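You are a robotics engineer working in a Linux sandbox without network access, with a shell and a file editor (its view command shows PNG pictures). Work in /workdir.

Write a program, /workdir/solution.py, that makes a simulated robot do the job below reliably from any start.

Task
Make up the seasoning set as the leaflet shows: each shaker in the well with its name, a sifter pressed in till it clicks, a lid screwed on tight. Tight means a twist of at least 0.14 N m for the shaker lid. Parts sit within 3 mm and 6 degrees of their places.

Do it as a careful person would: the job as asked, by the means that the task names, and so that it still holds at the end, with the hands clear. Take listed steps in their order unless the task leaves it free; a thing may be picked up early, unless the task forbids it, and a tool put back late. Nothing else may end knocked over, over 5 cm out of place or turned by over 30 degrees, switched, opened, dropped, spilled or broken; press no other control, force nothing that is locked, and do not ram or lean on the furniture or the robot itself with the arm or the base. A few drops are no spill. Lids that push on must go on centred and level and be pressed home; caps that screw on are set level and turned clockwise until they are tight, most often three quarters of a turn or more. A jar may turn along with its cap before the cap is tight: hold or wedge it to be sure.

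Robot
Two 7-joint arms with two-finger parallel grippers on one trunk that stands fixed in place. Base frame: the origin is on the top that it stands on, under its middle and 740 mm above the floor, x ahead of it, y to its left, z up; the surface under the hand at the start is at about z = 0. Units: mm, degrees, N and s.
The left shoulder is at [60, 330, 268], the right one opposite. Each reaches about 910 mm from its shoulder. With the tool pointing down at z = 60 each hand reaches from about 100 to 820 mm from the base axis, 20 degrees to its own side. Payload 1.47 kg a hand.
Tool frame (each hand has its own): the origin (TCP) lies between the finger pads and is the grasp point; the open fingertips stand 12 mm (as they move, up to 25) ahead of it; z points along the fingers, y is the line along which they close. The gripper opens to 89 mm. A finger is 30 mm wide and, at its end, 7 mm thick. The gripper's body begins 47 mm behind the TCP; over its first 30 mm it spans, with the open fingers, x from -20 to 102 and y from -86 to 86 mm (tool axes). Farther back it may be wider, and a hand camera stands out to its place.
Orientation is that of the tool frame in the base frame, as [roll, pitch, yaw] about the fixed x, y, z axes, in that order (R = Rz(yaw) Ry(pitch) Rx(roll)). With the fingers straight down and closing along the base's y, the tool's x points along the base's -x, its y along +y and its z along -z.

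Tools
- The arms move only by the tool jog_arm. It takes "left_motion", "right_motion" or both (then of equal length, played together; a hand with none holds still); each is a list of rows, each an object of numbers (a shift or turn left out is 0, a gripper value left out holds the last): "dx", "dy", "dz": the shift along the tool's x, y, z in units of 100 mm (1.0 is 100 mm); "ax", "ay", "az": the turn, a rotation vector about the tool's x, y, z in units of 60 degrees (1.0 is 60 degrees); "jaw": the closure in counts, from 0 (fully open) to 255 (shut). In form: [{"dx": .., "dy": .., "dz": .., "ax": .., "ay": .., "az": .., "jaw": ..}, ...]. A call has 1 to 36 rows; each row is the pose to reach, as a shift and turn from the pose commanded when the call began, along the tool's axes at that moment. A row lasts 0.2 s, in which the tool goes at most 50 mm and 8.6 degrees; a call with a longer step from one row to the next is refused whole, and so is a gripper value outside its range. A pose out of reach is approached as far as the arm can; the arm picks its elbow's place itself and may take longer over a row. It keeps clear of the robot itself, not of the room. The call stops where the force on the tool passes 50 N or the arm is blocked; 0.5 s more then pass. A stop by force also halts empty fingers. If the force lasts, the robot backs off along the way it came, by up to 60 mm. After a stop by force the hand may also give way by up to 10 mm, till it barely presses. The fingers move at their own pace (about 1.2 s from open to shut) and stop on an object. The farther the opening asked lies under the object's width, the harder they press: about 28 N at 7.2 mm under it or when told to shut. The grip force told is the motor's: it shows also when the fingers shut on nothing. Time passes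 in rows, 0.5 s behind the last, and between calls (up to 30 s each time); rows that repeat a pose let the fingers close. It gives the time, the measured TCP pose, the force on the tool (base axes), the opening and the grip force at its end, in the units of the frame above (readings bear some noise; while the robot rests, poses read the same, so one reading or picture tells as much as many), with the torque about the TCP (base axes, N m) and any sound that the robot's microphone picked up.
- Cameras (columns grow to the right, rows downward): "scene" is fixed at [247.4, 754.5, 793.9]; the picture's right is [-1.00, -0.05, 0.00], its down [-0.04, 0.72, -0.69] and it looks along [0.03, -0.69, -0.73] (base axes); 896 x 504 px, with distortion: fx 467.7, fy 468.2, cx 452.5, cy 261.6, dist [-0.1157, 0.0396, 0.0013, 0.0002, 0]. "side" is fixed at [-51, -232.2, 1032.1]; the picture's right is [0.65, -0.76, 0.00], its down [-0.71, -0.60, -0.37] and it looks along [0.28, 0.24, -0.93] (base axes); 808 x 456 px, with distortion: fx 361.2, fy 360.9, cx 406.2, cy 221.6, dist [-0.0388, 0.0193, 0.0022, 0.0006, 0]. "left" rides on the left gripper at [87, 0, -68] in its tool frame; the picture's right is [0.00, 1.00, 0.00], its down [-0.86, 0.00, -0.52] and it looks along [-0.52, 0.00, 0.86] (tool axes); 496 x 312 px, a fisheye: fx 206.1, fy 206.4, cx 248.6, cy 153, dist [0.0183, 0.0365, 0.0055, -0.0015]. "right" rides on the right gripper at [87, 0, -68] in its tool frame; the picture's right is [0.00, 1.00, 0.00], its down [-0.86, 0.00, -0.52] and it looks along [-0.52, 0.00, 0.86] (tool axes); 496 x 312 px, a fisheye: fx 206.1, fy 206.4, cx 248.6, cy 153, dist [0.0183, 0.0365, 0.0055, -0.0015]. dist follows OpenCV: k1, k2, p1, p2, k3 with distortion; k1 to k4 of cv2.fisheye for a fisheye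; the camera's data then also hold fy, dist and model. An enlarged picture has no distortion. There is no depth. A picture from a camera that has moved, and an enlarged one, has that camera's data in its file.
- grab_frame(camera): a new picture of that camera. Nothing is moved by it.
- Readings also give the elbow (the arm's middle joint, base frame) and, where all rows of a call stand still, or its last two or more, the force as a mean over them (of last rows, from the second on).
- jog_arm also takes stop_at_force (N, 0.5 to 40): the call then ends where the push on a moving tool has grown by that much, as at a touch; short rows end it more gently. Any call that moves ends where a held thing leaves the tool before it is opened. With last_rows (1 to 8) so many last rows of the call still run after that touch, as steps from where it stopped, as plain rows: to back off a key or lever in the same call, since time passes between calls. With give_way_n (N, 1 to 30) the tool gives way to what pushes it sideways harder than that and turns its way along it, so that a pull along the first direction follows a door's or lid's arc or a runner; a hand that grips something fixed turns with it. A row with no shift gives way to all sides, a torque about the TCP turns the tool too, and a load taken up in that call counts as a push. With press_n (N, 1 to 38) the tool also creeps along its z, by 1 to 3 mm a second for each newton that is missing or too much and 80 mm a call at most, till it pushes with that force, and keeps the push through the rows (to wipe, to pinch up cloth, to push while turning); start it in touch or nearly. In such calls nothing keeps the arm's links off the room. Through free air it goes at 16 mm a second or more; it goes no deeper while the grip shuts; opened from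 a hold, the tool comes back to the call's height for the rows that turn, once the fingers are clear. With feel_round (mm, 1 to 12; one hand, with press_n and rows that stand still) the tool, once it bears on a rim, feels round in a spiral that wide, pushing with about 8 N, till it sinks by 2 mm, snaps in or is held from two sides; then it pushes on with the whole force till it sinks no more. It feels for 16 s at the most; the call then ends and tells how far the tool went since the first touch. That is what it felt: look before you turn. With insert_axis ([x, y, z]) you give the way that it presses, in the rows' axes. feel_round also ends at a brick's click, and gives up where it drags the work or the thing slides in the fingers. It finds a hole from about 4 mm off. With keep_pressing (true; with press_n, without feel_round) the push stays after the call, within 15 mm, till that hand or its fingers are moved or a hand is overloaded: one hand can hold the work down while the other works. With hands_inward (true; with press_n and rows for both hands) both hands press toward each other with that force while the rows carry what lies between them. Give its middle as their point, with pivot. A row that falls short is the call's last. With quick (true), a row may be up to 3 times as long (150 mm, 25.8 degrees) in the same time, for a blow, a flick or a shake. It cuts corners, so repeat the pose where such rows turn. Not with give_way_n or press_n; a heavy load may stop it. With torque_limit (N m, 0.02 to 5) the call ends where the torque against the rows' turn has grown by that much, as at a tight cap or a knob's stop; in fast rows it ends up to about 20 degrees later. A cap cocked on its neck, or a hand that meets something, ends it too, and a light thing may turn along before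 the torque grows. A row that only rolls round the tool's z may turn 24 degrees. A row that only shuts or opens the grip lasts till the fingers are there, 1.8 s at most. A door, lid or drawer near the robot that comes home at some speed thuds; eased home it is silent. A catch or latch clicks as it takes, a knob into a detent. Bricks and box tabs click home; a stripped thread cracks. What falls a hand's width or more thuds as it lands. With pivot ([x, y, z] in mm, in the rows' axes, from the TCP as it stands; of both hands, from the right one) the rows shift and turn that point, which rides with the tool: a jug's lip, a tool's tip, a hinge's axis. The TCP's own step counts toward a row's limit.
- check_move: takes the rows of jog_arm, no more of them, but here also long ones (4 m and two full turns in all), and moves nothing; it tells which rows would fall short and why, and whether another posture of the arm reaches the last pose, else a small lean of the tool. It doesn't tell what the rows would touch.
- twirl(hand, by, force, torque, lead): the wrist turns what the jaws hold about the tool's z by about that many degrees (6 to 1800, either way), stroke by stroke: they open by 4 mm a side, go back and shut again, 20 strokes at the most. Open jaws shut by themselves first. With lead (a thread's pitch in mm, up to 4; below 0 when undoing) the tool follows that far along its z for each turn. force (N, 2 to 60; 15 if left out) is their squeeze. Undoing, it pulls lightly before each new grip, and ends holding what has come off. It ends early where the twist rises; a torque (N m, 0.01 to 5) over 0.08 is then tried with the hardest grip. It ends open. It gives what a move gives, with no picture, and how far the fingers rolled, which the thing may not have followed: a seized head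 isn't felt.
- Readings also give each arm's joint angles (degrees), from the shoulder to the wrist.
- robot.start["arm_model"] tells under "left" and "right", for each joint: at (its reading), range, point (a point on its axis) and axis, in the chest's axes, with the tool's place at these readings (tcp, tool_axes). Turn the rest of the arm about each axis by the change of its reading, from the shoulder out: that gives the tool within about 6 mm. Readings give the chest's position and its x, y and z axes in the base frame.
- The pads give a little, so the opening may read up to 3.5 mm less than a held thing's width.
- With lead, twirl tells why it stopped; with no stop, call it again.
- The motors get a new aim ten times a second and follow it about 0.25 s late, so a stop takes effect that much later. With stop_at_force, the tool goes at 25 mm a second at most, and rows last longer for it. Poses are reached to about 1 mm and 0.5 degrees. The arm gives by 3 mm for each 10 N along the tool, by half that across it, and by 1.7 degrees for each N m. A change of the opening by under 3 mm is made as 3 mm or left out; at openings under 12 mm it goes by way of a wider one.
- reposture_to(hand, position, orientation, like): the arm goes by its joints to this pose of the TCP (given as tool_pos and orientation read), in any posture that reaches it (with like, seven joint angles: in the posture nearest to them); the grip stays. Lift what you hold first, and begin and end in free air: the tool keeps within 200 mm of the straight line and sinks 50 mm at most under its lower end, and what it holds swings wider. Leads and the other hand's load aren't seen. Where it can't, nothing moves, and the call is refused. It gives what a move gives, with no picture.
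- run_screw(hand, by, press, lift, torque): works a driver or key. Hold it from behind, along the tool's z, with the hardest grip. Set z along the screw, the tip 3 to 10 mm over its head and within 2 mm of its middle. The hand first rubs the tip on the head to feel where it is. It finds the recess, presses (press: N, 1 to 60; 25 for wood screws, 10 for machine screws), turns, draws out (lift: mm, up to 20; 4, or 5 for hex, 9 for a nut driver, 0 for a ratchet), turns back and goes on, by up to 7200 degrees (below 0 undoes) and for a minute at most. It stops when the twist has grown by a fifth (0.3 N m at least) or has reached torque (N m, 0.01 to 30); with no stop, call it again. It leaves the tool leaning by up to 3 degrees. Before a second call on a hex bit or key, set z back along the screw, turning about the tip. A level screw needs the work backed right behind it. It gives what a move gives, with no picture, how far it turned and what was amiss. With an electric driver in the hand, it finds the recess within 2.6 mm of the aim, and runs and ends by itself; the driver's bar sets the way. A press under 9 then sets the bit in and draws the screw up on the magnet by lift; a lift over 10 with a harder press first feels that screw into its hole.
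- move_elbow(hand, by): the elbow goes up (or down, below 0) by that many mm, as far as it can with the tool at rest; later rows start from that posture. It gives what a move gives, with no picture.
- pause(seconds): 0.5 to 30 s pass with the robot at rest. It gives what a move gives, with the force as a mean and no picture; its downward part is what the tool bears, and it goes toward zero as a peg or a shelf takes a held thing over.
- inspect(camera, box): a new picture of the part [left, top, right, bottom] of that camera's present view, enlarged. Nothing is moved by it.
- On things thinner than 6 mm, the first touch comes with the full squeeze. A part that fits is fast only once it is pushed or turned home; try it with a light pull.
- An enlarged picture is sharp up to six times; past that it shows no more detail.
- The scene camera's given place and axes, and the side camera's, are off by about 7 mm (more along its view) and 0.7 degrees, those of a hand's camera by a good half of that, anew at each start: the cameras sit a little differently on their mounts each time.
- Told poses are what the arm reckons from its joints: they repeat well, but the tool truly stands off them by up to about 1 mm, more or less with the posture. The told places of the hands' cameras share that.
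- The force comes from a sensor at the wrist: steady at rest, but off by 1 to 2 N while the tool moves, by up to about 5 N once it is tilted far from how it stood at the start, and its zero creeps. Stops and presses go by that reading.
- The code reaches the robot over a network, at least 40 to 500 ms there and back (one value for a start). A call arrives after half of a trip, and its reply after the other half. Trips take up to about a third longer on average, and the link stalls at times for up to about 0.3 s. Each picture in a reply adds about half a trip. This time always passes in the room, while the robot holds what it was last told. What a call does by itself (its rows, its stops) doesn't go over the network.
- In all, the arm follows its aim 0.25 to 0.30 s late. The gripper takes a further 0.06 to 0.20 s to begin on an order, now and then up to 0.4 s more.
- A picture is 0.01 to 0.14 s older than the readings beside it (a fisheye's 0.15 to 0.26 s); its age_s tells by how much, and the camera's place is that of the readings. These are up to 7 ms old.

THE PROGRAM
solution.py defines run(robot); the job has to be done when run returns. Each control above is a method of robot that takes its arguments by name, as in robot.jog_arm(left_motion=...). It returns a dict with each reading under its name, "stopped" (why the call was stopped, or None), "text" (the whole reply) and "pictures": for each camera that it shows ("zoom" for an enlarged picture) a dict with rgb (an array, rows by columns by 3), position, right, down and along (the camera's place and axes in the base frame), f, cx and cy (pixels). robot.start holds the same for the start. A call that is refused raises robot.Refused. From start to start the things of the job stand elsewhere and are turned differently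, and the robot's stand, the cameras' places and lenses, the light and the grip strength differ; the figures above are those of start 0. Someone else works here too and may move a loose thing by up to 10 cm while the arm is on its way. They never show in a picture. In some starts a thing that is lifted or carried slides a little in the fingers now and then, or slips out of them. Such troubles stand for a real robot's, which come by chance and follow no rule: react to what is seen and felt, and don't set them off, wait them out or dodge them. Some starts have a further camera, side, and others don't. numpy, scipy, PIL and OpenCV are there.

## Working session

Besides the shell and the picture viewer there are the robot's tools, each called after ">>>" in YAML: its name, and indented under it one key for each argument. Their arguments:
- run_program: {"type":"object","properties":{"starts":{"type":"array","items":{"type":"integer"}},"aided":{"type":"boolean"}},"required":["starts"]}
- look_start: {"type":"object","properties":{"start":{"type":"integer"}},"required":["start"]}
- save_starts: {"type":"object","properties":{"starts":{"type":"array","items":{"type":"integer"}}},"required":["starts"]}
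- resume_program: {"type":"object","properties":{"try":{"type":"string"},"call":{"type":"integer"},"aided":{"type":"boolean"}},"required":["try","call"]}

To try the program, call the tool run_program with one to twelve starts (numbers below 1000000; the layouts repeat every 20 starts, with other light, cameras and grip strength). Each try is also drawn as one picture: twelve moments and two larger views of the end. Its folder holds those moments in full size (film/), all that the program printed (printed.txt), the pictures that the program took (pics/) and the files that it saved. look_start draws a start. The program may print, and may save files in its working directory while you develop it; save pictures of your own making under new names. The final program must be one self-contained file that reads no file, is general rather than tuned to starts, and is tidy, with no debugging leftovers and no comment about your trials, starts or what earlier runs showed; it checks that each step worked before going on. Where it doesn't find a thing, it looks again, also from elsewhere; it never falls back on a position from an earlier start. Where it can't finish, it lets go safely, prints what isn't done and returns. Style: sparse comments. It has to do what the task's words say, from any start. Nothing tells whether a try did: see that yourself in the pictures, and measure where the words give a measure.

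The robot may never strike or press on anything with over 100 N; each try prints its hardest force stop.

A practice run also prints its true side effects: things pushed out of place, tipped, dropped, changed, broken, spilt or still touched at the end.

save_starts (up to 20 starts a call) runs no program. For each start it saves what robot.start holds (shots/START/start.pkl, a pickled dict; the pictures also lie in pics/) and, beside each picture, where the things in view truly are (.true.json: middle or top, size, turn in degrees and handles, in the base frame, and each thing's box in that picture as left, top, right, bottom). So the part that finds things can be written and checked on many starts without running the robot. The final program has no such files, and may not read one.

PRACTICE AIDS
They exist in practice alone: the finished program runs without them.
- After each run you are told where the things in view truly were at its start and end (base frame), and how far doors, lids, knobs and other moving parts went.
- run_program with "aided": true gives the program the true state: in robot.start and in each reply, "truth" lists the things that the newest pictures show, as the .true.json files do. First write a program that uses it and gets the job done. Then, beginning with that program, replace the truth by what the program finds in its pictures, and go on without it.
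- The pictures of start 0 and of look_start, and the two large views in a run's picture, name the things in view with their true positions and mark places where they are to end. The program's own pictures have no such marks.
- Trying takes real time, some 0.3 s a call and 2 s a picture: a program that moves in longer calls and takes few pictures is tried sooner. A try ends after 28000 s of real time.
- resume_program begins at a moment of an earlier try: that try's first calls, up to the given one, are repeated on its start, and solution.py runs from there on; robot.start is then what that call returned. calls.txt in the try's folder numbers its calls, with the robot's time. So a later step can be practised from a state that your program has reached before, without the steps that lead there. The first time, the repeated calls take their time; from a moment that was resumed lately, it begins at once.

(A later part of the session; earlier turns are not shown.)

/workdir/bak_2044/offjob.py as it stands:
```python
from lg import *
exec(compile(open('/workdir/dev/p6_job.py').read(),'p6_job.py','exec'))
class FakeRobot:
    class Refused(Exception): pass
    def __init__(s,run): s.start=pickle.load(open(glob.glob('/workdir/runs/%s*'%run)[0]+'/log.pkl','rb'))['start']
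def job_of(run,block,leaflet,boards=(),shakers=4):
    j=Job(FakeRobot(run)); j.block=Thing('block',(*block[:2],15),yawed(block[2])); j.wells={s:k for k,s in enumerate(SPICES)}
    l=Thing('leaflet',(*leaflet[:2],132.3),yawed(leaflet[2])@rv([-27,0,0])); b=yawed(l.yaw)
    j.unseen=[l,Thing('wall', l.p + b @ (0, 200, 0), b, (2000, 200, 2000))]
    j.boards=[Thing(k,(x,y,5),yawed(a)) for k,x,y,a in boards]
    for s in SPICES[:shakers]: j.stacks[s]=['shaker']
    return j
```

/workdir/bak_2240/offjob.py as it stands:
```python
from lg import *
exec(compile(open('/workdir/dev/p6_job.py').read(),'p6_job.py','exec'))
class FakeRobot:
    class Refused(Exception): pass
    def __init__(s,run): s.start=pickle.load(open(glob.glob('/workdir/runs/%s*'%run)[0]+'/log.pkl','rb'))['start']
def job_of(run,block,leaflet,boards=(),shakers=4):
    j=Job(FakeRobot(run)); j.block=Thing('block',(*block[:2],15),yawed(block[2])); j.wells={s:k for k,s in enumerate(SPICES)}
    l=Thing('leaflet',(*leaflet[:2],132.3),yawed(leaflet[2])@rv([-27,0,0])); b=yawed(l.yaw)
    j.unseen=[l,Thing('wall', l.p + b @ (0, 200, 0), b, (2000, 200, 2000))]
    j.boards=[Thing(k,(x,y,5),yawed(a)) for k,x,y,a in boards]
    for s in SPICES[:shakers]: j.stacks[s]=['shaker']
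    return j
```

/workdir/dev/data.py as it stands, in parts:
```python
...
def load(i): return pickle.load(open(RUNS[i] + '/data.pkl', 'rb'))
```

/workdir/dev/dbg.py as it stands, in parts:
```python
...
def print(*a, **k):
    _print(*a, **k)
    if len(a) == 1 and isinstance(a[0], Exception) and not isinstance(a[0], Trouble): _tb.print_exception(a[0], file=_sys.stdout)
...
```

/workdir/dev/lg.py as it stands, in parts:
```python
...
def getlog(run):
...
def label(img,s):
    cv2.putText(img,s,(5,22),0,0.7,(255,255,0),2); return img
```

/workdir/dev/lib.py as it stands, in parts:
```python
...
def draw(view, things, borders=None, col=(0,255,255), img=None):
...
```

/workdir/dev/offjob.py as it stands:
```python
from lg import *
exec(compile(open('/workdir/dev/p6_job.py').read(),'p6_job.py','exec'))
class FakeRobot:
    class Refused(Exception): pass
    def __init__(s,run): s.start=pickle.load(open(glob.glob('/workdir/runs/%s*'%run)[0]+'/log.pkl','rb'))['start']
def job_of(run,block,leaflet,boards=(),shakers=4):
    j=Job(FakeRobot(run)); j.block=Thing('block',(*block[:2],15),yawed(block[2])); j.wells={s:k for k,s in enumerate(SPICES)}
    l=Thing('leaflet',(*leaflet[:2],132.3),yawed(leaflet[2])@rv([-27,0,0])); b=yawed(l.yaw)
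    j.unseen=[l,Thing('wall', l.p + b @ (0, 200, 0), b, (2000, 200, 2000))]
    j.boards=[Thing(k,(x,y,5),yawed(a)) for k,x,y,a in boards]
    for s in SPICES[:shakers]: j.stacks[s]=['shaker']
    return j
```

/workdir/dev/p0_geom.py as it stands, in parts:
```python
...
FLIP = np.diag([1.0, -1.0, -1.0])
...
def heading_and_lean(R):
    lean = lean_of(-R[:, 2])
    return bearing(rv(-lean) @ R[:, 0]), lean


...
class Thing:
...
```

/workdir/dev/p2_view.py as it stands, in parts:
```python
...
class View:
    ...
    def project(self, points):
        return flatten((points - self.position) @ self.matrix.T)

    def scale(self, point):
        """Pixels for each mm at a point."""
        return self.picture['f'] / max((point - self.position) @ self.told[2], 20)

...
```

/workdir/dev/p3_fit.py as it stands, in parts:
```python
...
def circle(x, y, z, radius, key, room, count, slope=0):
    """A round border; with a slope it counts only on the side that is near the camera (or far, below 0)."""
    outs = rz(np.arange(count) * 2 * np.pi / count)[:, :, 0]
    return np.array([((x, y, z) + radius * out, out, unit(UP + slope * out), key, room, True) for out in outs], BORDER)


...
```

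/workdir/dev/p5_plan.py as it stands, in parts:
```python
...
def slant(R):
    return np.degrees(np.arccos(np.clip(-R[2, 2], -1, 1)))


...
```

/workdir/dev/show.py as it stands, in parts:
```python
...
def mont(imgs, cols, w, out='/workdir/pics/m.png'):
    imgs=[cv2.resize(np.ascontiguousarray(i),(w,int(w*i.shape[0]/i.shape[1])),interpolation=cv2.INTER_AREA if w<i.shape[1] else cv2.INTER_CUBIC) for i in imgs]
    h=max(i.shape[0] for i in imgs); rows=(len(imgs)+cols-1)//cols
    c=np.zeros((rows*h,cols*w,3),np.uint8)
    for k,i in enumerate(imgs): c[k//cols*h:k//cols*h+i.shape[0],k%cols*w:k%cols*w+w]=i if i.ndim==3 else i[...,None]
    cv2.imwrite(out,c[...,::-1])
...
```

```bash
cd /workdir/dev; cat lg.py lib.py t_seat.py t_drop.py
```

```text
from lib import *
def getlog(run):
    r=glob.glob('/workdir/runs/%s*'%run)[0]
    d=pickle.load(open(r+'/log.pkl','rb'))
    for k,e in enumerate(d['log']): e['k']=k+1
    final={s:[e['mount'] for e in d['log'] if e['side']==s][-1] for s in ('left','right')}
    for e in d['log']:
        if e['picture'] is not None:
            a=FakeArm(e['side']); a.mount=final[e['side']]; e['view']=lambda e=e,a=a: View(e['picture'],a,e['width'])
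    return d['log']
def held_of(e):
    k,p,R=e['load']; return Thing(k,e['p']+e['R']@p,e['R']@R)
def true_near(e,kind,p):
    c=[t for t in (e['truth'] or []) if t['name'].endswith({'lid':'shaker lid'}.get(kind,kind))]
    return min(c,key=lambda t:np.linalg.norm(t['centre']-p)) if c else None
def label(img,s):
    cv2.putText(img,s,(5,22),0,0.7,(255,255,0),2); return img
import sys, glob, time; sys.path.insert(0,'/workdir/dev')
from show import *
for f in sorted(glob.glob('/workdir/dev/p[0-5]_*.py')): exec(compile(open(f).read(), f, 'exec'))
np.set_printoptions(precision=2, suppress=True, linewidth=170)
class FakeArm:
    def __init__(s, side): s.side=side; s.mount=np.zeros(6); s.wood=np.zeros(3)
def views_of(d):
    arms={s:FakeArm(s) for s in ('left','right')}
    out=[]
    for e in d['log']:
        v=View(e['picture'],arms[e['side']],e['width']); v.tag=e['tag']; v.side=e['side']; out.append(v)
    return arms,out
def truth_of(d,name): 
    seen=[t for t in d['truth'] if t['name']==name]
    if not seen:
        for e in d['log']:
            seen=[t for t in (e['truth'] or []) if t['name']==name]
            if seen: break
    return seen
def rectify(view, thing, origin, u, v, ur, vr, res):
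    U,V=np.meshgrid(np.arange(ur[0],ur[1],res)+res/2,np.arange(vr[0],vr[1],res)+res/2)
    P=thing.place(np.array(origin,float)+U[...,None]*np.array(u,float)+V[...,None]*np.array(v,float))
    return sample(view.colours,view.project(P),0.7)
CAL=pickle.load(open('/workdir/dev/cal.pkl','rb'))
def calibrated(i):
    d=load(i); arms,V=views_of(d)
    for s in arms: arms[s].mount=CAL[i,s][0].copy()
    return d,arms,V
def draw(view, things, borders=None, col=(0,255,255), img=None):
    img=(np.clip(view.picture['rgb']*(150/np.percentile(view.picture['rgb'],95)),0,255).astype(np.uint8) if img is None else img).copy()
    for t in things:
        b=BORDERS[t.kind] if borders is None else borders
        P=t.place(b['at']); ok=(unit(view.position-P)*(b['face']@t.R.T)).sum(1)>0.15
        for u,ex in zip(view.project(P[ok]),b['exact'][ok]):
            if np.abs(u).max()<2000: cv2.circle(img,tuple((u*16).round().astype(int).tolist()),28,col if ex else (255,0,255),-1,cv2.LINE_AA,4)
    return img
from offjob import *
def state(run,k):
    D=pickle.load(open(glob.glob('/workdir/runs/%s*'%run)[0]+'/log.pkl','rb')); s=[s for s in D['states'] if s['k']<=k][-1]
    j=Job(FakeRobot(run)); T=lambda t: Thing(t[0],t[1],t[2],t[3],t[4])
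    j.block=T(s['block']); j.wells=s['wells']; j.stacks=s['stacks']
    for n in ('loose','boards','unseen'): setattr(j,n,[T(t) for t in s[n]])
    j.left.readings.update(s['readings']); j.failures=s['failures']; j.setbacks=s['setbacks']
    for a,l in zip(j.arms,s['loads']): a.load=l and T(l)
    return j
say=lambda t:'%s %s tilt %.1f s%.2f m%.2f'%(t.kind,t.p,t.tilt,t.score,t.match)
if __name__=='__main__':
  ims=[]
  for run,ks in (('019_start1',(495,498)),('019_start5',(379,382))):
    L=getlog(run); j=state(run,ks[0]); views=[L[k-1]['view']() for k in ks]; part=j.on_seat('garlic','sifter')
    supports=[post(*part.p[:2], 60, -10, part.p[2] - part.half[2])]
    c=find_cap(views, grid(part.p[:2] - 18, part.p[:2] + 18, 3), supports, j.fixtures); print(say(c))
    s=settle_cap(part,views); print('  from seat',say(s)); print('  level',[say(see_level(j.seat('garlic','sifter'),v,6)) for v in views], [say(see_level(Thing('neck',at_height(part.p,82)),v,6)) for v in views])
    ims+=[draw(v,[c]) for v in views]
  L=getlog('019_start1'); j=state('019_start1',210)
  pk=[e for e in L[205:222] if e['picture'] is not None]; print([e['k'] for e in pk])
  views=[e['view']() for e in pk[:2]]
  f=find_shakers(views, grid((301-16,292.7-16),(301+16,292.7+16), 8), 3, j.boards+[j.block]); print([say(t) for t in f])
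  ims+=[draw(v,f[:1]) for v in views]
  mont(ims,3,496)
# where can a dropped part not be taken? t_drop.py layout n
import sys; A=sys.argv[1:]; sys.argv=sys.argv[:1]
exec(open('dry.py').read().split("if __name__")[0])
for n in map(int,A[1:]):
  f=Fake(n); j=Dry(f,None); j.survey(); rng=np.random.default_rng(n); keep=list(j.loose); res=collections.Counter()
  for trial in range(int(A[0])):
    k=rng.integers(3); kind=KINDS[k]; order=rng.permutation(4); m=rng.integers(4); spice=SPICES[order[m]]
    j.stacks={SPICES[s]:list(KINDS[:k+(i<m)]) for i,s in enumerate(order)}; j.loose=[t for t in keep if KINDS.index(t.kind)>k]
    tilt=rng.choice({'shaker':[0,90,90,90],'sifter':[0,180],'lid':[0,90,180]}[kind]); R=yawed(rng.uniform(0,360))@rv([0,tilt,0])
    for _ in range(500):
        t=Thing(kind,at_height(j.seat(spice,kind).p+rng.normal(0,60,3),0),R,name=spice if kind=='shaker' else kind); o=t.outline(step=7)
        fl=floor_under(o[:,:2],j.boards+[j.block]); t.p[2]=fl.max()-o[:,2].min()+0.2
        if np.ptp(fl)==0 and gap(t.outline(step=7),j.obstacles(j.left))>0.1 and min(b.distance(t.outline(step=7)).min() for b in j.boards)>0: break
    else: continue
    j.loose.append(t); c,g=next(j.grasps(t,j.onward(t)),(np.inf,None)); res[kind,'none' if c==np.inf else 'graze' if c>150 else 'ok']+=1
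    if c>150: print(n,kind,t.p,'tilt',tilt,'axis %.0f'%bearing(R[:,2]),'local',(t.p-j.block.p)@j.block.R,'cost %.0f'%c,[len(j.stacks[s]) for s in SPICES],flush=True)
  print(n,dict(res))
```

```bash
cd /workdir/runs; s=226; cut -c1-200 024_start$s/printed.txt | grep -vE "^TWIRL|gauge_load|gauge_seat|felt down|^  lid|^  seat|sifter \[137|did not get round" | uniq -c | sed -n 88,150p; cd ../dev; python3 - <<'E'
from lg import *
L=getlog('024_start226')
for e in L[700:800]:
    if 'take' in e['where']:
        print(e['k'],e['where'],e['control'],e['p'],'head %.0f slant %.0f'%(heading_and_lean(e['R'])[0],slant(e['R'])),e['width'],e['force'],(e['stopped'] or '')[:110])
E
```

```text
      1 #673 t1030 cpu0.0 take: left p [371.1 -64.   41.1] head 43 slant 40 w 33.5 seen m0.91 load [-10.3   0.   24.4] lean [ 0. 40.]
      1 FLIP sifter [220.5 372.4  83.5] 99.90003403275095
      1 #696 t1060 cpu5.3 seek: sifter swept False
      1 there is no pose for it
      1 #1695 t2418 cpu0.9 examine: left sifter [319.7 479.9  16.1] tilt 0.0 yaw 44.7 s0.00 m0.95 | truth sifter d=[ 0.7 -0.1  0.1] tilt 0 yaw 45.0
      1 #1702 t2430 cpu0.0 take: left p [319.1 479.8  40.2] head -30 slant 0 w 32.5 seen m0.98 load [ 0.3  0.  24. ] lean [0. 0.]
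      1    #1724 insert/press_sifter jog_arm [284.9 180.9 109.8] w 0.0  ['heard: snap']
      1 #1724 t2458 cpu0.0 done: paprika sifter
      1 #1744 t2491 cpu1.2 examine: right sifter [ 426.  -306.1    6. ] tilt 0.0 yaw 167.9 s0.00 m0.89 | truth sifter d=[ 0.  -1.1 -0. ] tilt 0 yaw 108.0
      1 #1751 t2502 cpu0.0 take: right p [ 426.1 -305.1   30.2] head 138 slant 0 w 33.5 seen m0.90 load [-0.4 -0.  24. ] lean [0. 0.]
      1 DROP sifter [294.2  48.6 110.5] 0.14142132034022756
      1    !! _drop/grip jog_arm the sifter has slipped out of the fingers
      1 the sifter has slipped out of the fingers
      1 the sifter is not where it was thought to be
      1 #1770 t2529 cpu4.5 seek: sifter swept False
      2 the lid is not where it was thought to be
      1 #1841 t2616 cpu29.7 seek: sifter swept True
      1 the lid is not where it was thought to be
      1 the sifter is not where it was thought to be
      1 #1867 t2681 cpu1.0 examine: left lid [302.5  43.1  94.1] tilt 146.3 yaw 69.0 s0.73 m0.48 | truth shaker lid d=[-10.5 114.1  74.1] tilt 0 yaw 34.0
      1 what might have been a sifter is a lid
      1 there is no pose for it
      1 #2249 t3193 cpu7.0 seek: sifter swept False
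      1   sifter [278.8 223.6  63.6] tilt 48.7 yaw 120.5 s0.46 m0.41 | truth sifter d=[ -2.2 -32.4 -17.4] tilt 0 yaw 152.0
      1 the sifter is not where it was thought to be
      2 the lid is not where it was thought to be
      1 #2332 t3298 cpu42.7 seek: sifter swept True
      2 the sifter is not where it was thought to be
      1 #2657 t3789 cpu2.3 examine: left lid [313.5 -70.8  19.6] tilt 0.0 yaw -3.0 s0.00 m0.92 | truth shaker lid d=[ 0.5  0.2 -0.4] tilt 0 yaw 34.0
      1 #2665 t3805 cpu0.0 take: left p [313.9 -70.4  39.3] head 42 slant 0 w 41.6 seen m0.53 load [ 0.2  0.  19.3] lean [0. 0.]
      1 DROP lid [305.4 124.3 110.6] 30.000151149563322
      1    !! _drop/grip jog_arm the lid has slipped out of the fingers
      1 the lid has slipped out of the fingers
      1 #2685 t3849 cpu1.8 examine: left lid [ 269.7 -175.8   19.2] tilt 0.0 yaw 1.0 s0.00 m0.89 | truth shaker lid d=[ 0.7  0.2 -0.8] tilt 0 yaw 178.0
      1 #2693 t3865 cpu0.0 take: left p [ 269.1 -175.9   37.7] head -44 slant 0 w 40.8 seen m0.93 load [ 0.1 -0.  18.2] lean [0. 0.]
      1    #2715 insert/screw_lid twirl [280.7 256.8  98.9] w 60.8 the twist at the wrist rose to the torque asked for ['fingers rolled: 540.0', 'strokes: 5']
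      1    #2716 insert/screw_lid twirl [280.4 256.3 111.2] w 40.8 it has come off its thread and is still held ['fingers rolled: -670.0', 'strokes: 4']
      1 the garlic lid did not come tight
      1 #2729 t4003 cpu1.3 examine: right lid [ 229.1 -282.8   18.5] tilt 25.0 yaw -0.6 s1.10 m0.85 | truth shaker lid d=[-0.9 -0.8  1.5] tilt 24 yaw -48.0
      1 #2737 t4018 cpu0.0 take: right p [ 235.4 -284.7   38.7] head -131 slant 22 w 41.6 seen m0.67 load [-1.5 -0.  20.7] lean [ 0. 30.]
      1    !! put_down/go/travel/call/rest pause the lid has slipped out of the fingers
      1    !! put_down/go/travel reposture_to the lid has slipped out of the fingers
      1 the lid has slipped out of the fingers
      1 #2751 t4044 cpu2.0 examine: right lid [ 108.6 -228.5   10.3] tilt 0.0 yaw 64.9 s0.00 m0.93 | truth shaker lid d=[-0.4 -0.5  0.3] tilt 0 yaw 170.0
      1 #2760 t4060 cpu0.0 take: right p [ 110.6 -227.3   32.6] head 35 slant 30 w 40.3 seen m0.88 load [ 9.5 -0.  20.4] lean [  0. -30.]
      1 #2768 t4074 cpu0.8 put_down: lid [ 260.  -104.7   20. ] tilt 0.0 yaw 60.0 s0.00 m0.00 slant 30
      1 #2775 t4084 cpu1.4 examine: right lid [ 259.6 -105.3   20. ] tilt 0.0 yaw -0.6 s0.00 m0.90 | truth shaker lid d=[-0.4 -0.3  0. ] tilt 0 yaw 165.0
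      1 #2782 t4098 cpu0.0 take: right p [ 259.5 -105.5   39.1] head 45 slant 0 w 42.1 seen m0.84 load [ 0.4  0.  18.8] lean [0. 0.]
      3 the place for the garlic lid was not where it had been
      1    #2835 insert/screw_lid twirl [283.4 181.3 100.3] w 61.9 the twist at the wrist rose to the torque asked for ['fingers rolled: 569.0', 'strokes: 5']
      1 #2835 t4211 cpu0.0 done: paprika lid
      1 the lid is not where it was thought to be
      1 #2851 t4235 cpu6.1 seek: lid swept False
      3 the lid is not where it was thought to be
      1 #2932 t4339 cpu47.7 seek: lid swept True
      1 what might have been a lid is a sifter
      1 #2956 t4400 cpu1.5 examine: right lid [ 291.1 -228.2   20. ] tilt 0.0 yaw -0.1 s0.00 m0.87 | truth shaker lid d=[-0.9 -1.2  0. ] tilt 0 yaw 136.0
      1 #2973 t4427 cpu0.0 take: left p [ 293.9 -228.    38.9] head -30 slant 0 w 40.3 seen m0.59 load [-0.2  0.  18.4] lean [0. 0.]
      4 the place for the garlic lid was not where it had been
      1 #3033 t4507 cpu1.5 put_down: lid [409.5 420.1  10. ] tilt 0.0 yaw 91.7 s0.00 m0.00 slant 0
      1 #3045 t4522 cpu1.8 examine: left lid [410.3 420.    9.7] tilt 0.0 yaw -7.9 s0.00 m0.94 | truth shaker lid d=[ 0.3 -0.  -0.3] tilt 0 yaw -135.0
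      1 #3052 t4537 cpu0.0 take: left p [411.  420.4  29. ] head 112 slant 0 w 41.6 seen m0.90 load [-0.1 -0.  19.2] lean [0. 0.]
      4 the place for the garlic lid was not where it had been
712 fetch/take/feel jog_arm [160.4 359.2  32.6] head -159 slant 60 54.1 [0.5, -0.6, -0.2] 
713 fetch/take/settle jog_arm [160.5 359.3  32.6] head -160 slant 60 54.1 [0.4, -0.5, -0.2] 
714 fetch/take/settle jog_arm [160.5 359.3  32.6] head -159 slant 60 54.1 [0.6, -0.6, -0.1] 
715 fetch/take/settle jog_arm [160.5 359.3  32.6] head -159 slant 60 54.1 [0.4, -0.8, -0.1] 
716 fetch/take/settle jog_arm [160.5 359.3  32.6] head -159 slant 60 54.1 [0.5, -0.6, 0.0] 
717 fetch/take/settle jog_arm [160.5 359.3  32.6] head -159 slant 60 54.1 [0.5, -0.6, -0.1] 
718 fetch/take/settle jog_arm [160.5 359.3  32.6] head -159 slant 60 54.1 [0.8, -0.6, -0.1] 
719 fetch/take/settle jog_arm [160.5 359.3  32.6] head -159 slant 60 54.1 [0.6, -0.5, -0.1] 
720 fetch/take/settle jog_arm [160.5 359.3  32.6] head -159 slant 60 54.1 [0.8, -0.6, -0.1] 
721 fetch/take/settle jog_arm [160.5 359.3  32.6] head -159 slant 60 54.1 [0.7, -0.6, 0.0] 
722 fetch/take/settle jog_arm [160.5 359.3  32.6] head -159 slant 60 54.1 [0.6, -0.4, 0.0] 
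723 fetch/take/feel jog_arm [160.5 359.3  32.6] head -159 slant 60 54.1 [0.8, -0.7, 0.0] 
724 fetch/take/glide jog_arm [205.4 374.9  59.7] head -160 slant 60 54.1 [0.8, -0.5, 0.3] 
741 fetch/take/feel jog_arm [160.6 359.1  33. ] head -160 slant 60 54.1 [0.8, -0.6, 0.2] 
742 fetch/take/settle jog_arm [160.7 359.2  33. ] head -159 slant 60 54.1 [0.7, -0.5, -0.1] 
743 fetch/take/settle jog_arm [160.7 359.1  33. ] head -160 slant 60 54.1 [0.6, -0.6, 0.0] 
744 fetch/take/settle jog_arm [160.7 359.1  33. ] head -160 slant 60 54.1 [0.6, -0.4, 0.0] 
745 fetch/take/settle jog_arm [160.7 359.1  33. ] head -159 slant 60 54.1 [0.7, -0.5, 0.0] 
746 fetch/take/settle jog_arm [160.7 359.2  33. ] head -159 slant 60 54.1 [0.4, -0.6, -0.1] 
747 fetch/take/settle jog_arm [160.7 359.1  33. ] head -160 slant 60 54.1 [0.8, -0.6, 0.0] 
748 fetch/take/settle jog_arm [160.7 359.1  33. ] head -160 slant 60 54.1 [0.8, -0.6, 0.0] 
749 fetch/take/settle jog_arm [160.7 359.1  33. ] head -160 slant 60 54.1 [0.8, -0.5, 0.0] 
750 fetch/take/settle jog_arm [160.7 359.1  33. ] head -160 slant 60 54.1 [0.6, -0.5, 0.0] 
751 fetch/take/settle jog_arm [160.7 359.1  33. ] head -160 slant 60 54.1 [0.5, -0.6, 0.0] 
752 fetch/take/feel jog_arm [160.7 359.1  33. ] head -160 slant 60 54.1 [0.6, -0.4, 0.2] 
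753 fetch/take/glide jog_arm [205.  375.8  59.7] head -160 slant 60 54.1 [0.3, -0.5, 0.1] 
770 fetch/take/feel jog_arm [160.7 359.2  32.5] head -160 slant 60 54.1 [0.7, -0.8, -0.1] 
771 fetch/take/settle jog_arm [160.8 359.3  32.5] head -160 slant 60 54.1 [0.7, -0.5, -0.1] 
772 fetch/take/settle jog_arm [160.8 359.3  32.5] head -160 slant 60 54.1 [0.5, -0.4, -0.2] 
773 fetch/take/settle jog_arm [160.8 359.3  32.5] head -160 slant 60 54.1 [0.5, -0.5, -0.2] 
774 fetch/take/settle jog_arm [160.8 359.3  32.5] head -160 slant 60 54.1 [0.6, -0.6, -0.2] 
775 fetch/take/settle jog_arm [160.8 359.3  32.5] head -160 slant 60 54.1 [0.5, -0.6, -0.1] 
776 fetch/take/settle jog_arm [160.8 359.3  32.5] head -160 slant 60 54.1 [0.6, -0.7, -0.2] 
777 fetch/take/settle jog_arm [160.8 359.3  32.5] head -160 slant 60 54.1 [0.4, -0.6, -0.1] 
778 fetch/take/settle jog_arm [160.8 359.3  32.5] head -160 slant 60 54.1 [0.5, -0.4, 0.1] 
779 fetch/take/settle jog_arm [160.8 359.3  32.5] head -160 slant 60 54.1 [0.6, -0.7, 0.0] 
780 fetch/take/settle jog_arm [160.8 359.3  32.5] head -160 slant 60 54.1 [0.7, -0.5, -0.2] 
781 fetch/take/feel jog_arm [160.8 359.3  32.5] head -160 slant 60 54.1 [0.6, -0.7, -0.2] 
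782 fetch/take/glide jog_arm [204.8 374.9  59.9] head -160 slant 60 54.1 [0.6, -0.7, 0.0] 
```

```bash
cd /workdir/dev; ls ../runs | tr '\n' ' '; python3 - <<'E'
from lg import *
import os
for r in sorted(glob.glob('/workdir/runs/0*')):
    if not os.path.exists(r+'/log.pkl') or int(os.path.basename(r)[:3])<15: continue
    try: D=pickle.load(open(r+'/log.pkl','rb')); L=D['log']
    except Exception as e: continue
    if 'states' not in D or not D['states']: continue
    b=D['states'][0]['block']; out=[]; n=0
    for k,e in enumerate(L):
        if e['load'] is not None and L[k-1]['load'] is None: t0=L[k-1]['t']; p0=e['p']; n+=1
        if e['load'] is not None and 'left the tool' in (e['stopped'] or '') and 'drop' not in e['where']:
            loc=(e['p']-b[1])@b[2]
            out.append('  %s %s dt %.0f dist %.0f z %.0f blocklocal %s w %.0f'%(e['load'][0],e['where'],e['t']-t0,np.linalg.norm(e['p']-p0),e['p'][2],loc[:2].round(),e['width']))
    print(os.path.basename(r),'carries',n,'slips',len(out)); [print(o) for o in out]
E
```

```text
002_start12 003_start2 004_start0 005_start3 006_start18 007_start0 007_start13 008_start101 008_start102 008_start103 008_start104 008_start105 008_start106 008_start107 008_start108 008_start109 008_start110 008_start111 008_start112 009_start114 009_start115 009_start116 009_start117 009_start118 009_start119 010_start108 011_start108 012_start3 013_start0 013_start13 013_start3 014_start3 015_start3 016_start3 017_start0 017_start13 017_start14 017_start3 018_start16 018_start2 018_start8 018_start9 019_start1 019_start5 020_start201 020_start205 020_start212 020_start213 021_start200 021_start202 021_start203 021_start204 021_start206 021_start207 021_start208 021_start209 022_start217 022_start219 022_start223 022_start228 023_start210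 023_start211 023_start214 023_start215 023_start216 023_start218 024_start220 024_start224 024_start226 024_start231 018_start16 carries 7 slips 0
018_start2 carries 6 slips 0
018_start8 carries 8 slips 0
018_start9 carries 8 slips 0
019_start1 carries 14 slips 0
019_start5 carries 14 slips 0
020_start201 carries 18 slips 0
020_start205 carries 13 slips 0
020_start212 carries 17 slips 0
020_start213 carries 20 slips 0
021_start200 carries 20 slips 0
021_start202 carries 15 slips 0
021_start203 carries 4 slips 0
021_start204 carries 14 slips 0
021_start206 carries 16 slips 0
021_start207 carries 16 slips 0
021_start208 carries 7 slips 0
021_start209 carries 15 slips 0
022_start217 carries 17 slips 0
022_start219 carries 18 slips 0
022_start223 carries 13 slips 0
022_start228 carries 17 slips 0
023_start210 carries 13 slips 0
023_start211 carries 16 slips 0
023_start214 carries 13 slips 0
023_start215 carries 16 slips 0
023_start216 carries 14 slips 0
023_start218 carries 13 slips 0
024_start220 carries 32 slips 0
024_start224 carries 38 slips 0
024_start226 carries 29 slips 0
024_start231 carries 40 slips 0
```

```bash
cd /workdir/dev; python3 - <<'E'
from lg import *
import os
tot=0
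for r in sorted(glob.glob('/workdir/runs/0*')):
    if not os.path.exists(r+'/log.pkl') or int(os.path.basename(r)[:3])<15: continue
    try: D=pickle.load(open(r+'/log.pkl','rb')); L=D['log']
    except Exception as e: continue
    if 'states' not in D or not D['states']: continue
    b=D['states'][0]['block']; out=[]; n=0
    for k,e in enumerate(L):
        if e['load'] is not None and L[k-1]['load'] is None: t0=L[k-1]['t']; p0=e['p']; n+=1
        if e['load'] is not None and k+1<len(L) and L[k+1]['load'] is None and (e['width']<20 or 'rest' in e['where']) and 'drop' not in e['where']:
            loc=(e['p']-b[1])@b[2]
            out.append('  %s %s dt %.0f dist %.0f z %.0f blocklocal %s w %.0f | %s'%(e['load'][0],e['where'],e['t']-t0,np.linalg.norm(e['p']-p0),e['p'][2],loc[:2].round(),e['width'],(e['stopped'] or '')[:60]))
    if out: print(os.path.basename(r),'carries',n,'slips',len(out)); [print(o) for o in out]
    tot+=1
print(tot)
E
grep -c "has been moved" ../runs/02[0-3]*/printed.txt | tr '\n' ' '
```

```text
018_start16 carries 7 slips 3
  lid travel/rest dt 11 dist 283 z 114 blocklocal [110. -65.] w 40 | 
  sifter travel/rest dt 13 dist 216 z 128 blocklocal [101.  40.] w 32 | 
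  lid travel/rest dt 14 dist 403 z 128 blocklocal [-175.  -23.] w 42 | 
018_start2 carries 6 slips 2
  sifter travel/rest dt 9 dist 206 z 128 blocklocal [125. -31.] w 32 | 
  lid travel/rest dt 6 dist 143 z 136 blocklocal [163. -29.] w 42 | 
018_start8 carries 8 slips 4
  lid travel/rest dt 11 dist 184 z 113 blocklocal [ 64. -60.] w 42 | 
  lid travel/rest dt 12 dist 315 z 120 blocklocal [118. -12.] w 41 | 
  sifter travel/rest dt 9 dist 292 z 129 blocklocal [ 29. -29.] w 34 | 
  lid travel/rest dt 13 dist 369 z 121 blocklocal [87. 58.] w 42 | 
018_start9 carries 8 slips 4
  lid travel/rest dt 14 dist 534 z 114 blocklocal [-81. -91.] w 42 | 
  lid travel/rest dt 8 dist 267 z 120 blocklocal [152. -18.] w 41 | 
  sifter travel/rest dt 5 dist 80 z 140 blocklocal [178. -28.] w 32 | 
  lid travel/rest dt 11 dist 154 z 127 blocklocal [127. -45.] w 42 | 
020_start212 carries 17 slips 1
  sifter fetch/glide dt 3 dist 0 z 80 blocklocal [193.  20.] w 0 | 
021_start200 carries 20 slips 1
  shaker insert/go/travel dt 5 dist 63 z 176 blocklocal [-339.  -80.] w 0 | 
021_start202 carries 15 slips 1
  lid put_down/go/travel dt 6 dist 38 z 86 blocklocal [354. -18.] w 0 | 
021_start203 carries 4 slips 1
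  shaker fetch/glide dt 3 dist 0 z 113 blocklocal [-202.   67.] w 0 | 
022_start219 carries 18 slips 1
  shaker fetch/glide dt 3 dist 0 z 104 blocklocal [ 16. 123.] w 0 | 
022_start223 carries 13 slips 1
  sifter insert/go/travel dt 14 dist 338 z 135 blocklocal [-99.  67.] w 0 | 
022_start228 carries 17 slips 1
  sifter insert/go/travel dt 8 dist 217 z 124 blocklocal [181.  53.] w 0 | 
023_start211 carries 16 slips 1
  lid fetch/glide dt 3 dist 0 z 82 blocklocal [435. 108.] w 0 | 
023_start216 carries 14 slips 1
  sifter insert/go/travel dt 7 dist 236 z 123 blocklocal [90. 75.] w 0 | 
024_start220 carries 32 slips 3
  sifter _flip/go/travel/rest dt 14 dist 528 z 86 blocklocal [-296.  -50.] w 32 | 
  sifter _flip/go/travel/rest dt 10 dist 29 z 87 blocklocal [250.  33.] w 32 | 
  lid _flip/go/travel/rest dt 9 dist 105 z 87 blocklocal [210.  29.] w 41 | 
024_start224 carries 38 slips 4
  sifter _flip/go/travel/rest dt 14 dist 594 z 87 blocklocal [-369.  -89.] w 34 | 
  sifter _flip/go/travel/rest dt 13 dist 520 z 86 blocklocal [-261. -110.] w 32 | 
  lid _flip/go/travel/rest dt 10 dist 69 z 86 blocklocal [293. -16.] w 41 | 
  lid _flip/go/travel/rest dt 5 dist 89 z 86 blocklocal [289. -18.] w 41 | 
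024_start226 carries 29 slips 5
  sifter _flip/go/travel dt 9 dist 367 z 141 blocklocal [-56. -17.] w 0 | 
  sifter insert/go/travel dt 6 dist 98 z 142 blocklocal [178. -17.] w 0 | 
  sifter put_down/go/travel dt 7 dist 81 z 83 blocklocal [226. -63.] w 0 | 
  sifter _flip/go/travel/rest dt 17 dist 462 z 87 blocklocal [-238.  -17.] w 34 | 
  lid put_down/go/travel dt 10 dist 101 z 84 blocklocal [375.  37.] w 0 | 
024_start231 carries 40 slips 8
  shaker fetch/glide dt 3 dist 0 z 113 blocklocal [-354.   49.] w 0 | 
  shaker fetch/glide dt 3 dist 0 z 113 blocklocal [-208.  -10.] w 0 | 
  sifter _flip/go/travel/rest dt 13 dist 117 z 87 blocklocal [143.  99.] w 32 | 
  sifter _flip/go/travel/rest dt 14 dist 520 z 86 blocklocal [-281.  -60.] w 32 | 
  sifter insert/go/travel dt 26 dist 290 z 133 blocklocal [-36.  36.] w 0 | 
  lid _flip/go/travel/rest dt 8 dist 141 z 87 blocklocal [281. -42.] w 41 | 
  lid _flip/go/travel/rest dt 8 dist 96 z 86 blocklocal [276. -43.] w 42 | 
  lid put_down/go/travel dt 8 dist 69 z 84 blocklocal [285. -20.] w 0 | 
32
../runs/020_start201/printed.txt:0 ../runs/020_start205/printed.txt:1 ../runs/020_start212/printed.txt:0 ../runs/020_start213/printed.txt:0 ../runs/021_start200/printed.txt:0 ../runs/021_start202/printed.txt:0 ../runs/021_start203/printed.txt:0 ../runs/021_start204/printed.txt:0 ../runs/021_start206/printed.txt:0 ../runs/021_start207/printed.txt:0 ../runs/021_start208/printed.txt:0 ../runs/021_start209/printed.txt:0 ../runs/022_start217/printed.txt:0 ../runs/022_start219/printed.txt:0 ../runs/022_start223/printed.txt:0 ../runs/022_start228/printed.txt:0 ../runs/023_start210/printed.txt:0 ../runs/023_start211/printed.txt:0 ../runs/023_start214/printed.txt:0 ../runs/023_start215/printed.txt:1 ../runs/023_start216/printed.txt:0 ../runs/023_start218/printed.txt:0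 
```

```bash
cd /workdir/dev; cat > t_blk.py <<'E'
from t_seat import *
L=getlog('024_start220')
ks=[e['k'] for e in L[580:612] if e['picture'] is not None]; print([(k,L[k-1]['where']) for k in ks])
ims=[]
for k in ks[:4]:
    e=L[k-1]; v=e['view'](); ims.append(label(draw(v,[Thing('sifter',(280,99,35.5),FLIP)]),'220 %d'%k))
L=getlog('024_start226')
ks=[e['k'] for e in L[1752:1785] if e['picture'] is not None]; print([(k,L[k-1]['where']) for k in ks])
print([t for t in L[ks[-1]-1]['truth'] if t['name']=='sifter'])
for k in ks[:5]:
    e=L[k-1]; v=e['view'](); im=draw(v,[]); u=v.project(np.array([271,66,46.])); cv2.circle(im,tuple(int(x) for x in u),int(25*v.scale(np.array([271,66,46.]))),(255,0,0),1); ims.append(label(im,'226 %d'%k))
mont(ims,3,496)
E
python3 t_blk.py
```

```text
[(590, 'seek/look_round/look/picture/zoom'), (593, 'seek/look_round/look/picture/zoom'), (596, 'fetch/examine/look_round/look/picture/zoom'), (599, 'fetch/examine/look_round/look/picture/zoom'), (603, 'fetch/examine/look_round/look/picture/zoom'), (606, 'fetch/examine/look_round/look/picture/zoom'), (611, 'fetch/examine/look_round/look/picture/zoom')]
[(1761, 'fetch/examine/look_round/look/picture/zoom'), (1764, 'fetch/examine/look_round/look/picture/zoom'), (1767, 'seek/look_round/look/picture/zoom'), (1770, 'seek/look_round/look/picture/zoom'), (1773, 'fetch/examine/look_round/look/picture/zoom'), (1776, 'fetch/examine/look_round/look/picture/zoom'), (1780, 'fetch/examine/look_round/look/picture/zoom'), (1785, 'fetch/examine/look_round/look/picture/zoom')]
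[{'name': 'sifter', 'centre': [267.0, 64.0, 47.0], 'size': [34.0, 34.0, 11.0], 'yaw': -122.0, 'tilt': 123, 'foot_top_z': [24.0, 69.0]}, {'name': 'sifter', 'centre': [284.0, 181.0, 81.0], 'size': [34.0, 34.0, 11.0], 'yaw': -103.0, 'tilt': 0, 'foot_top_z': [75.0, 86.0]}, {'name': 'sifter', 'centre': [137.0, 350.0, 6.0], 'size': [34.0, 34.0, 11.0], 'yaw': -115.0, 'tilt': 0, 'foot_top_z': [0.0, 11.0]}, {'name': 'sifter', 'centre': [281.0, 256.0, 81.0], 'size': [34.0, 34.0, 11.0], 'yaw': 152.0, 'tilt': 0, 'foot_top_z': [75.0, 86.0]}]
```

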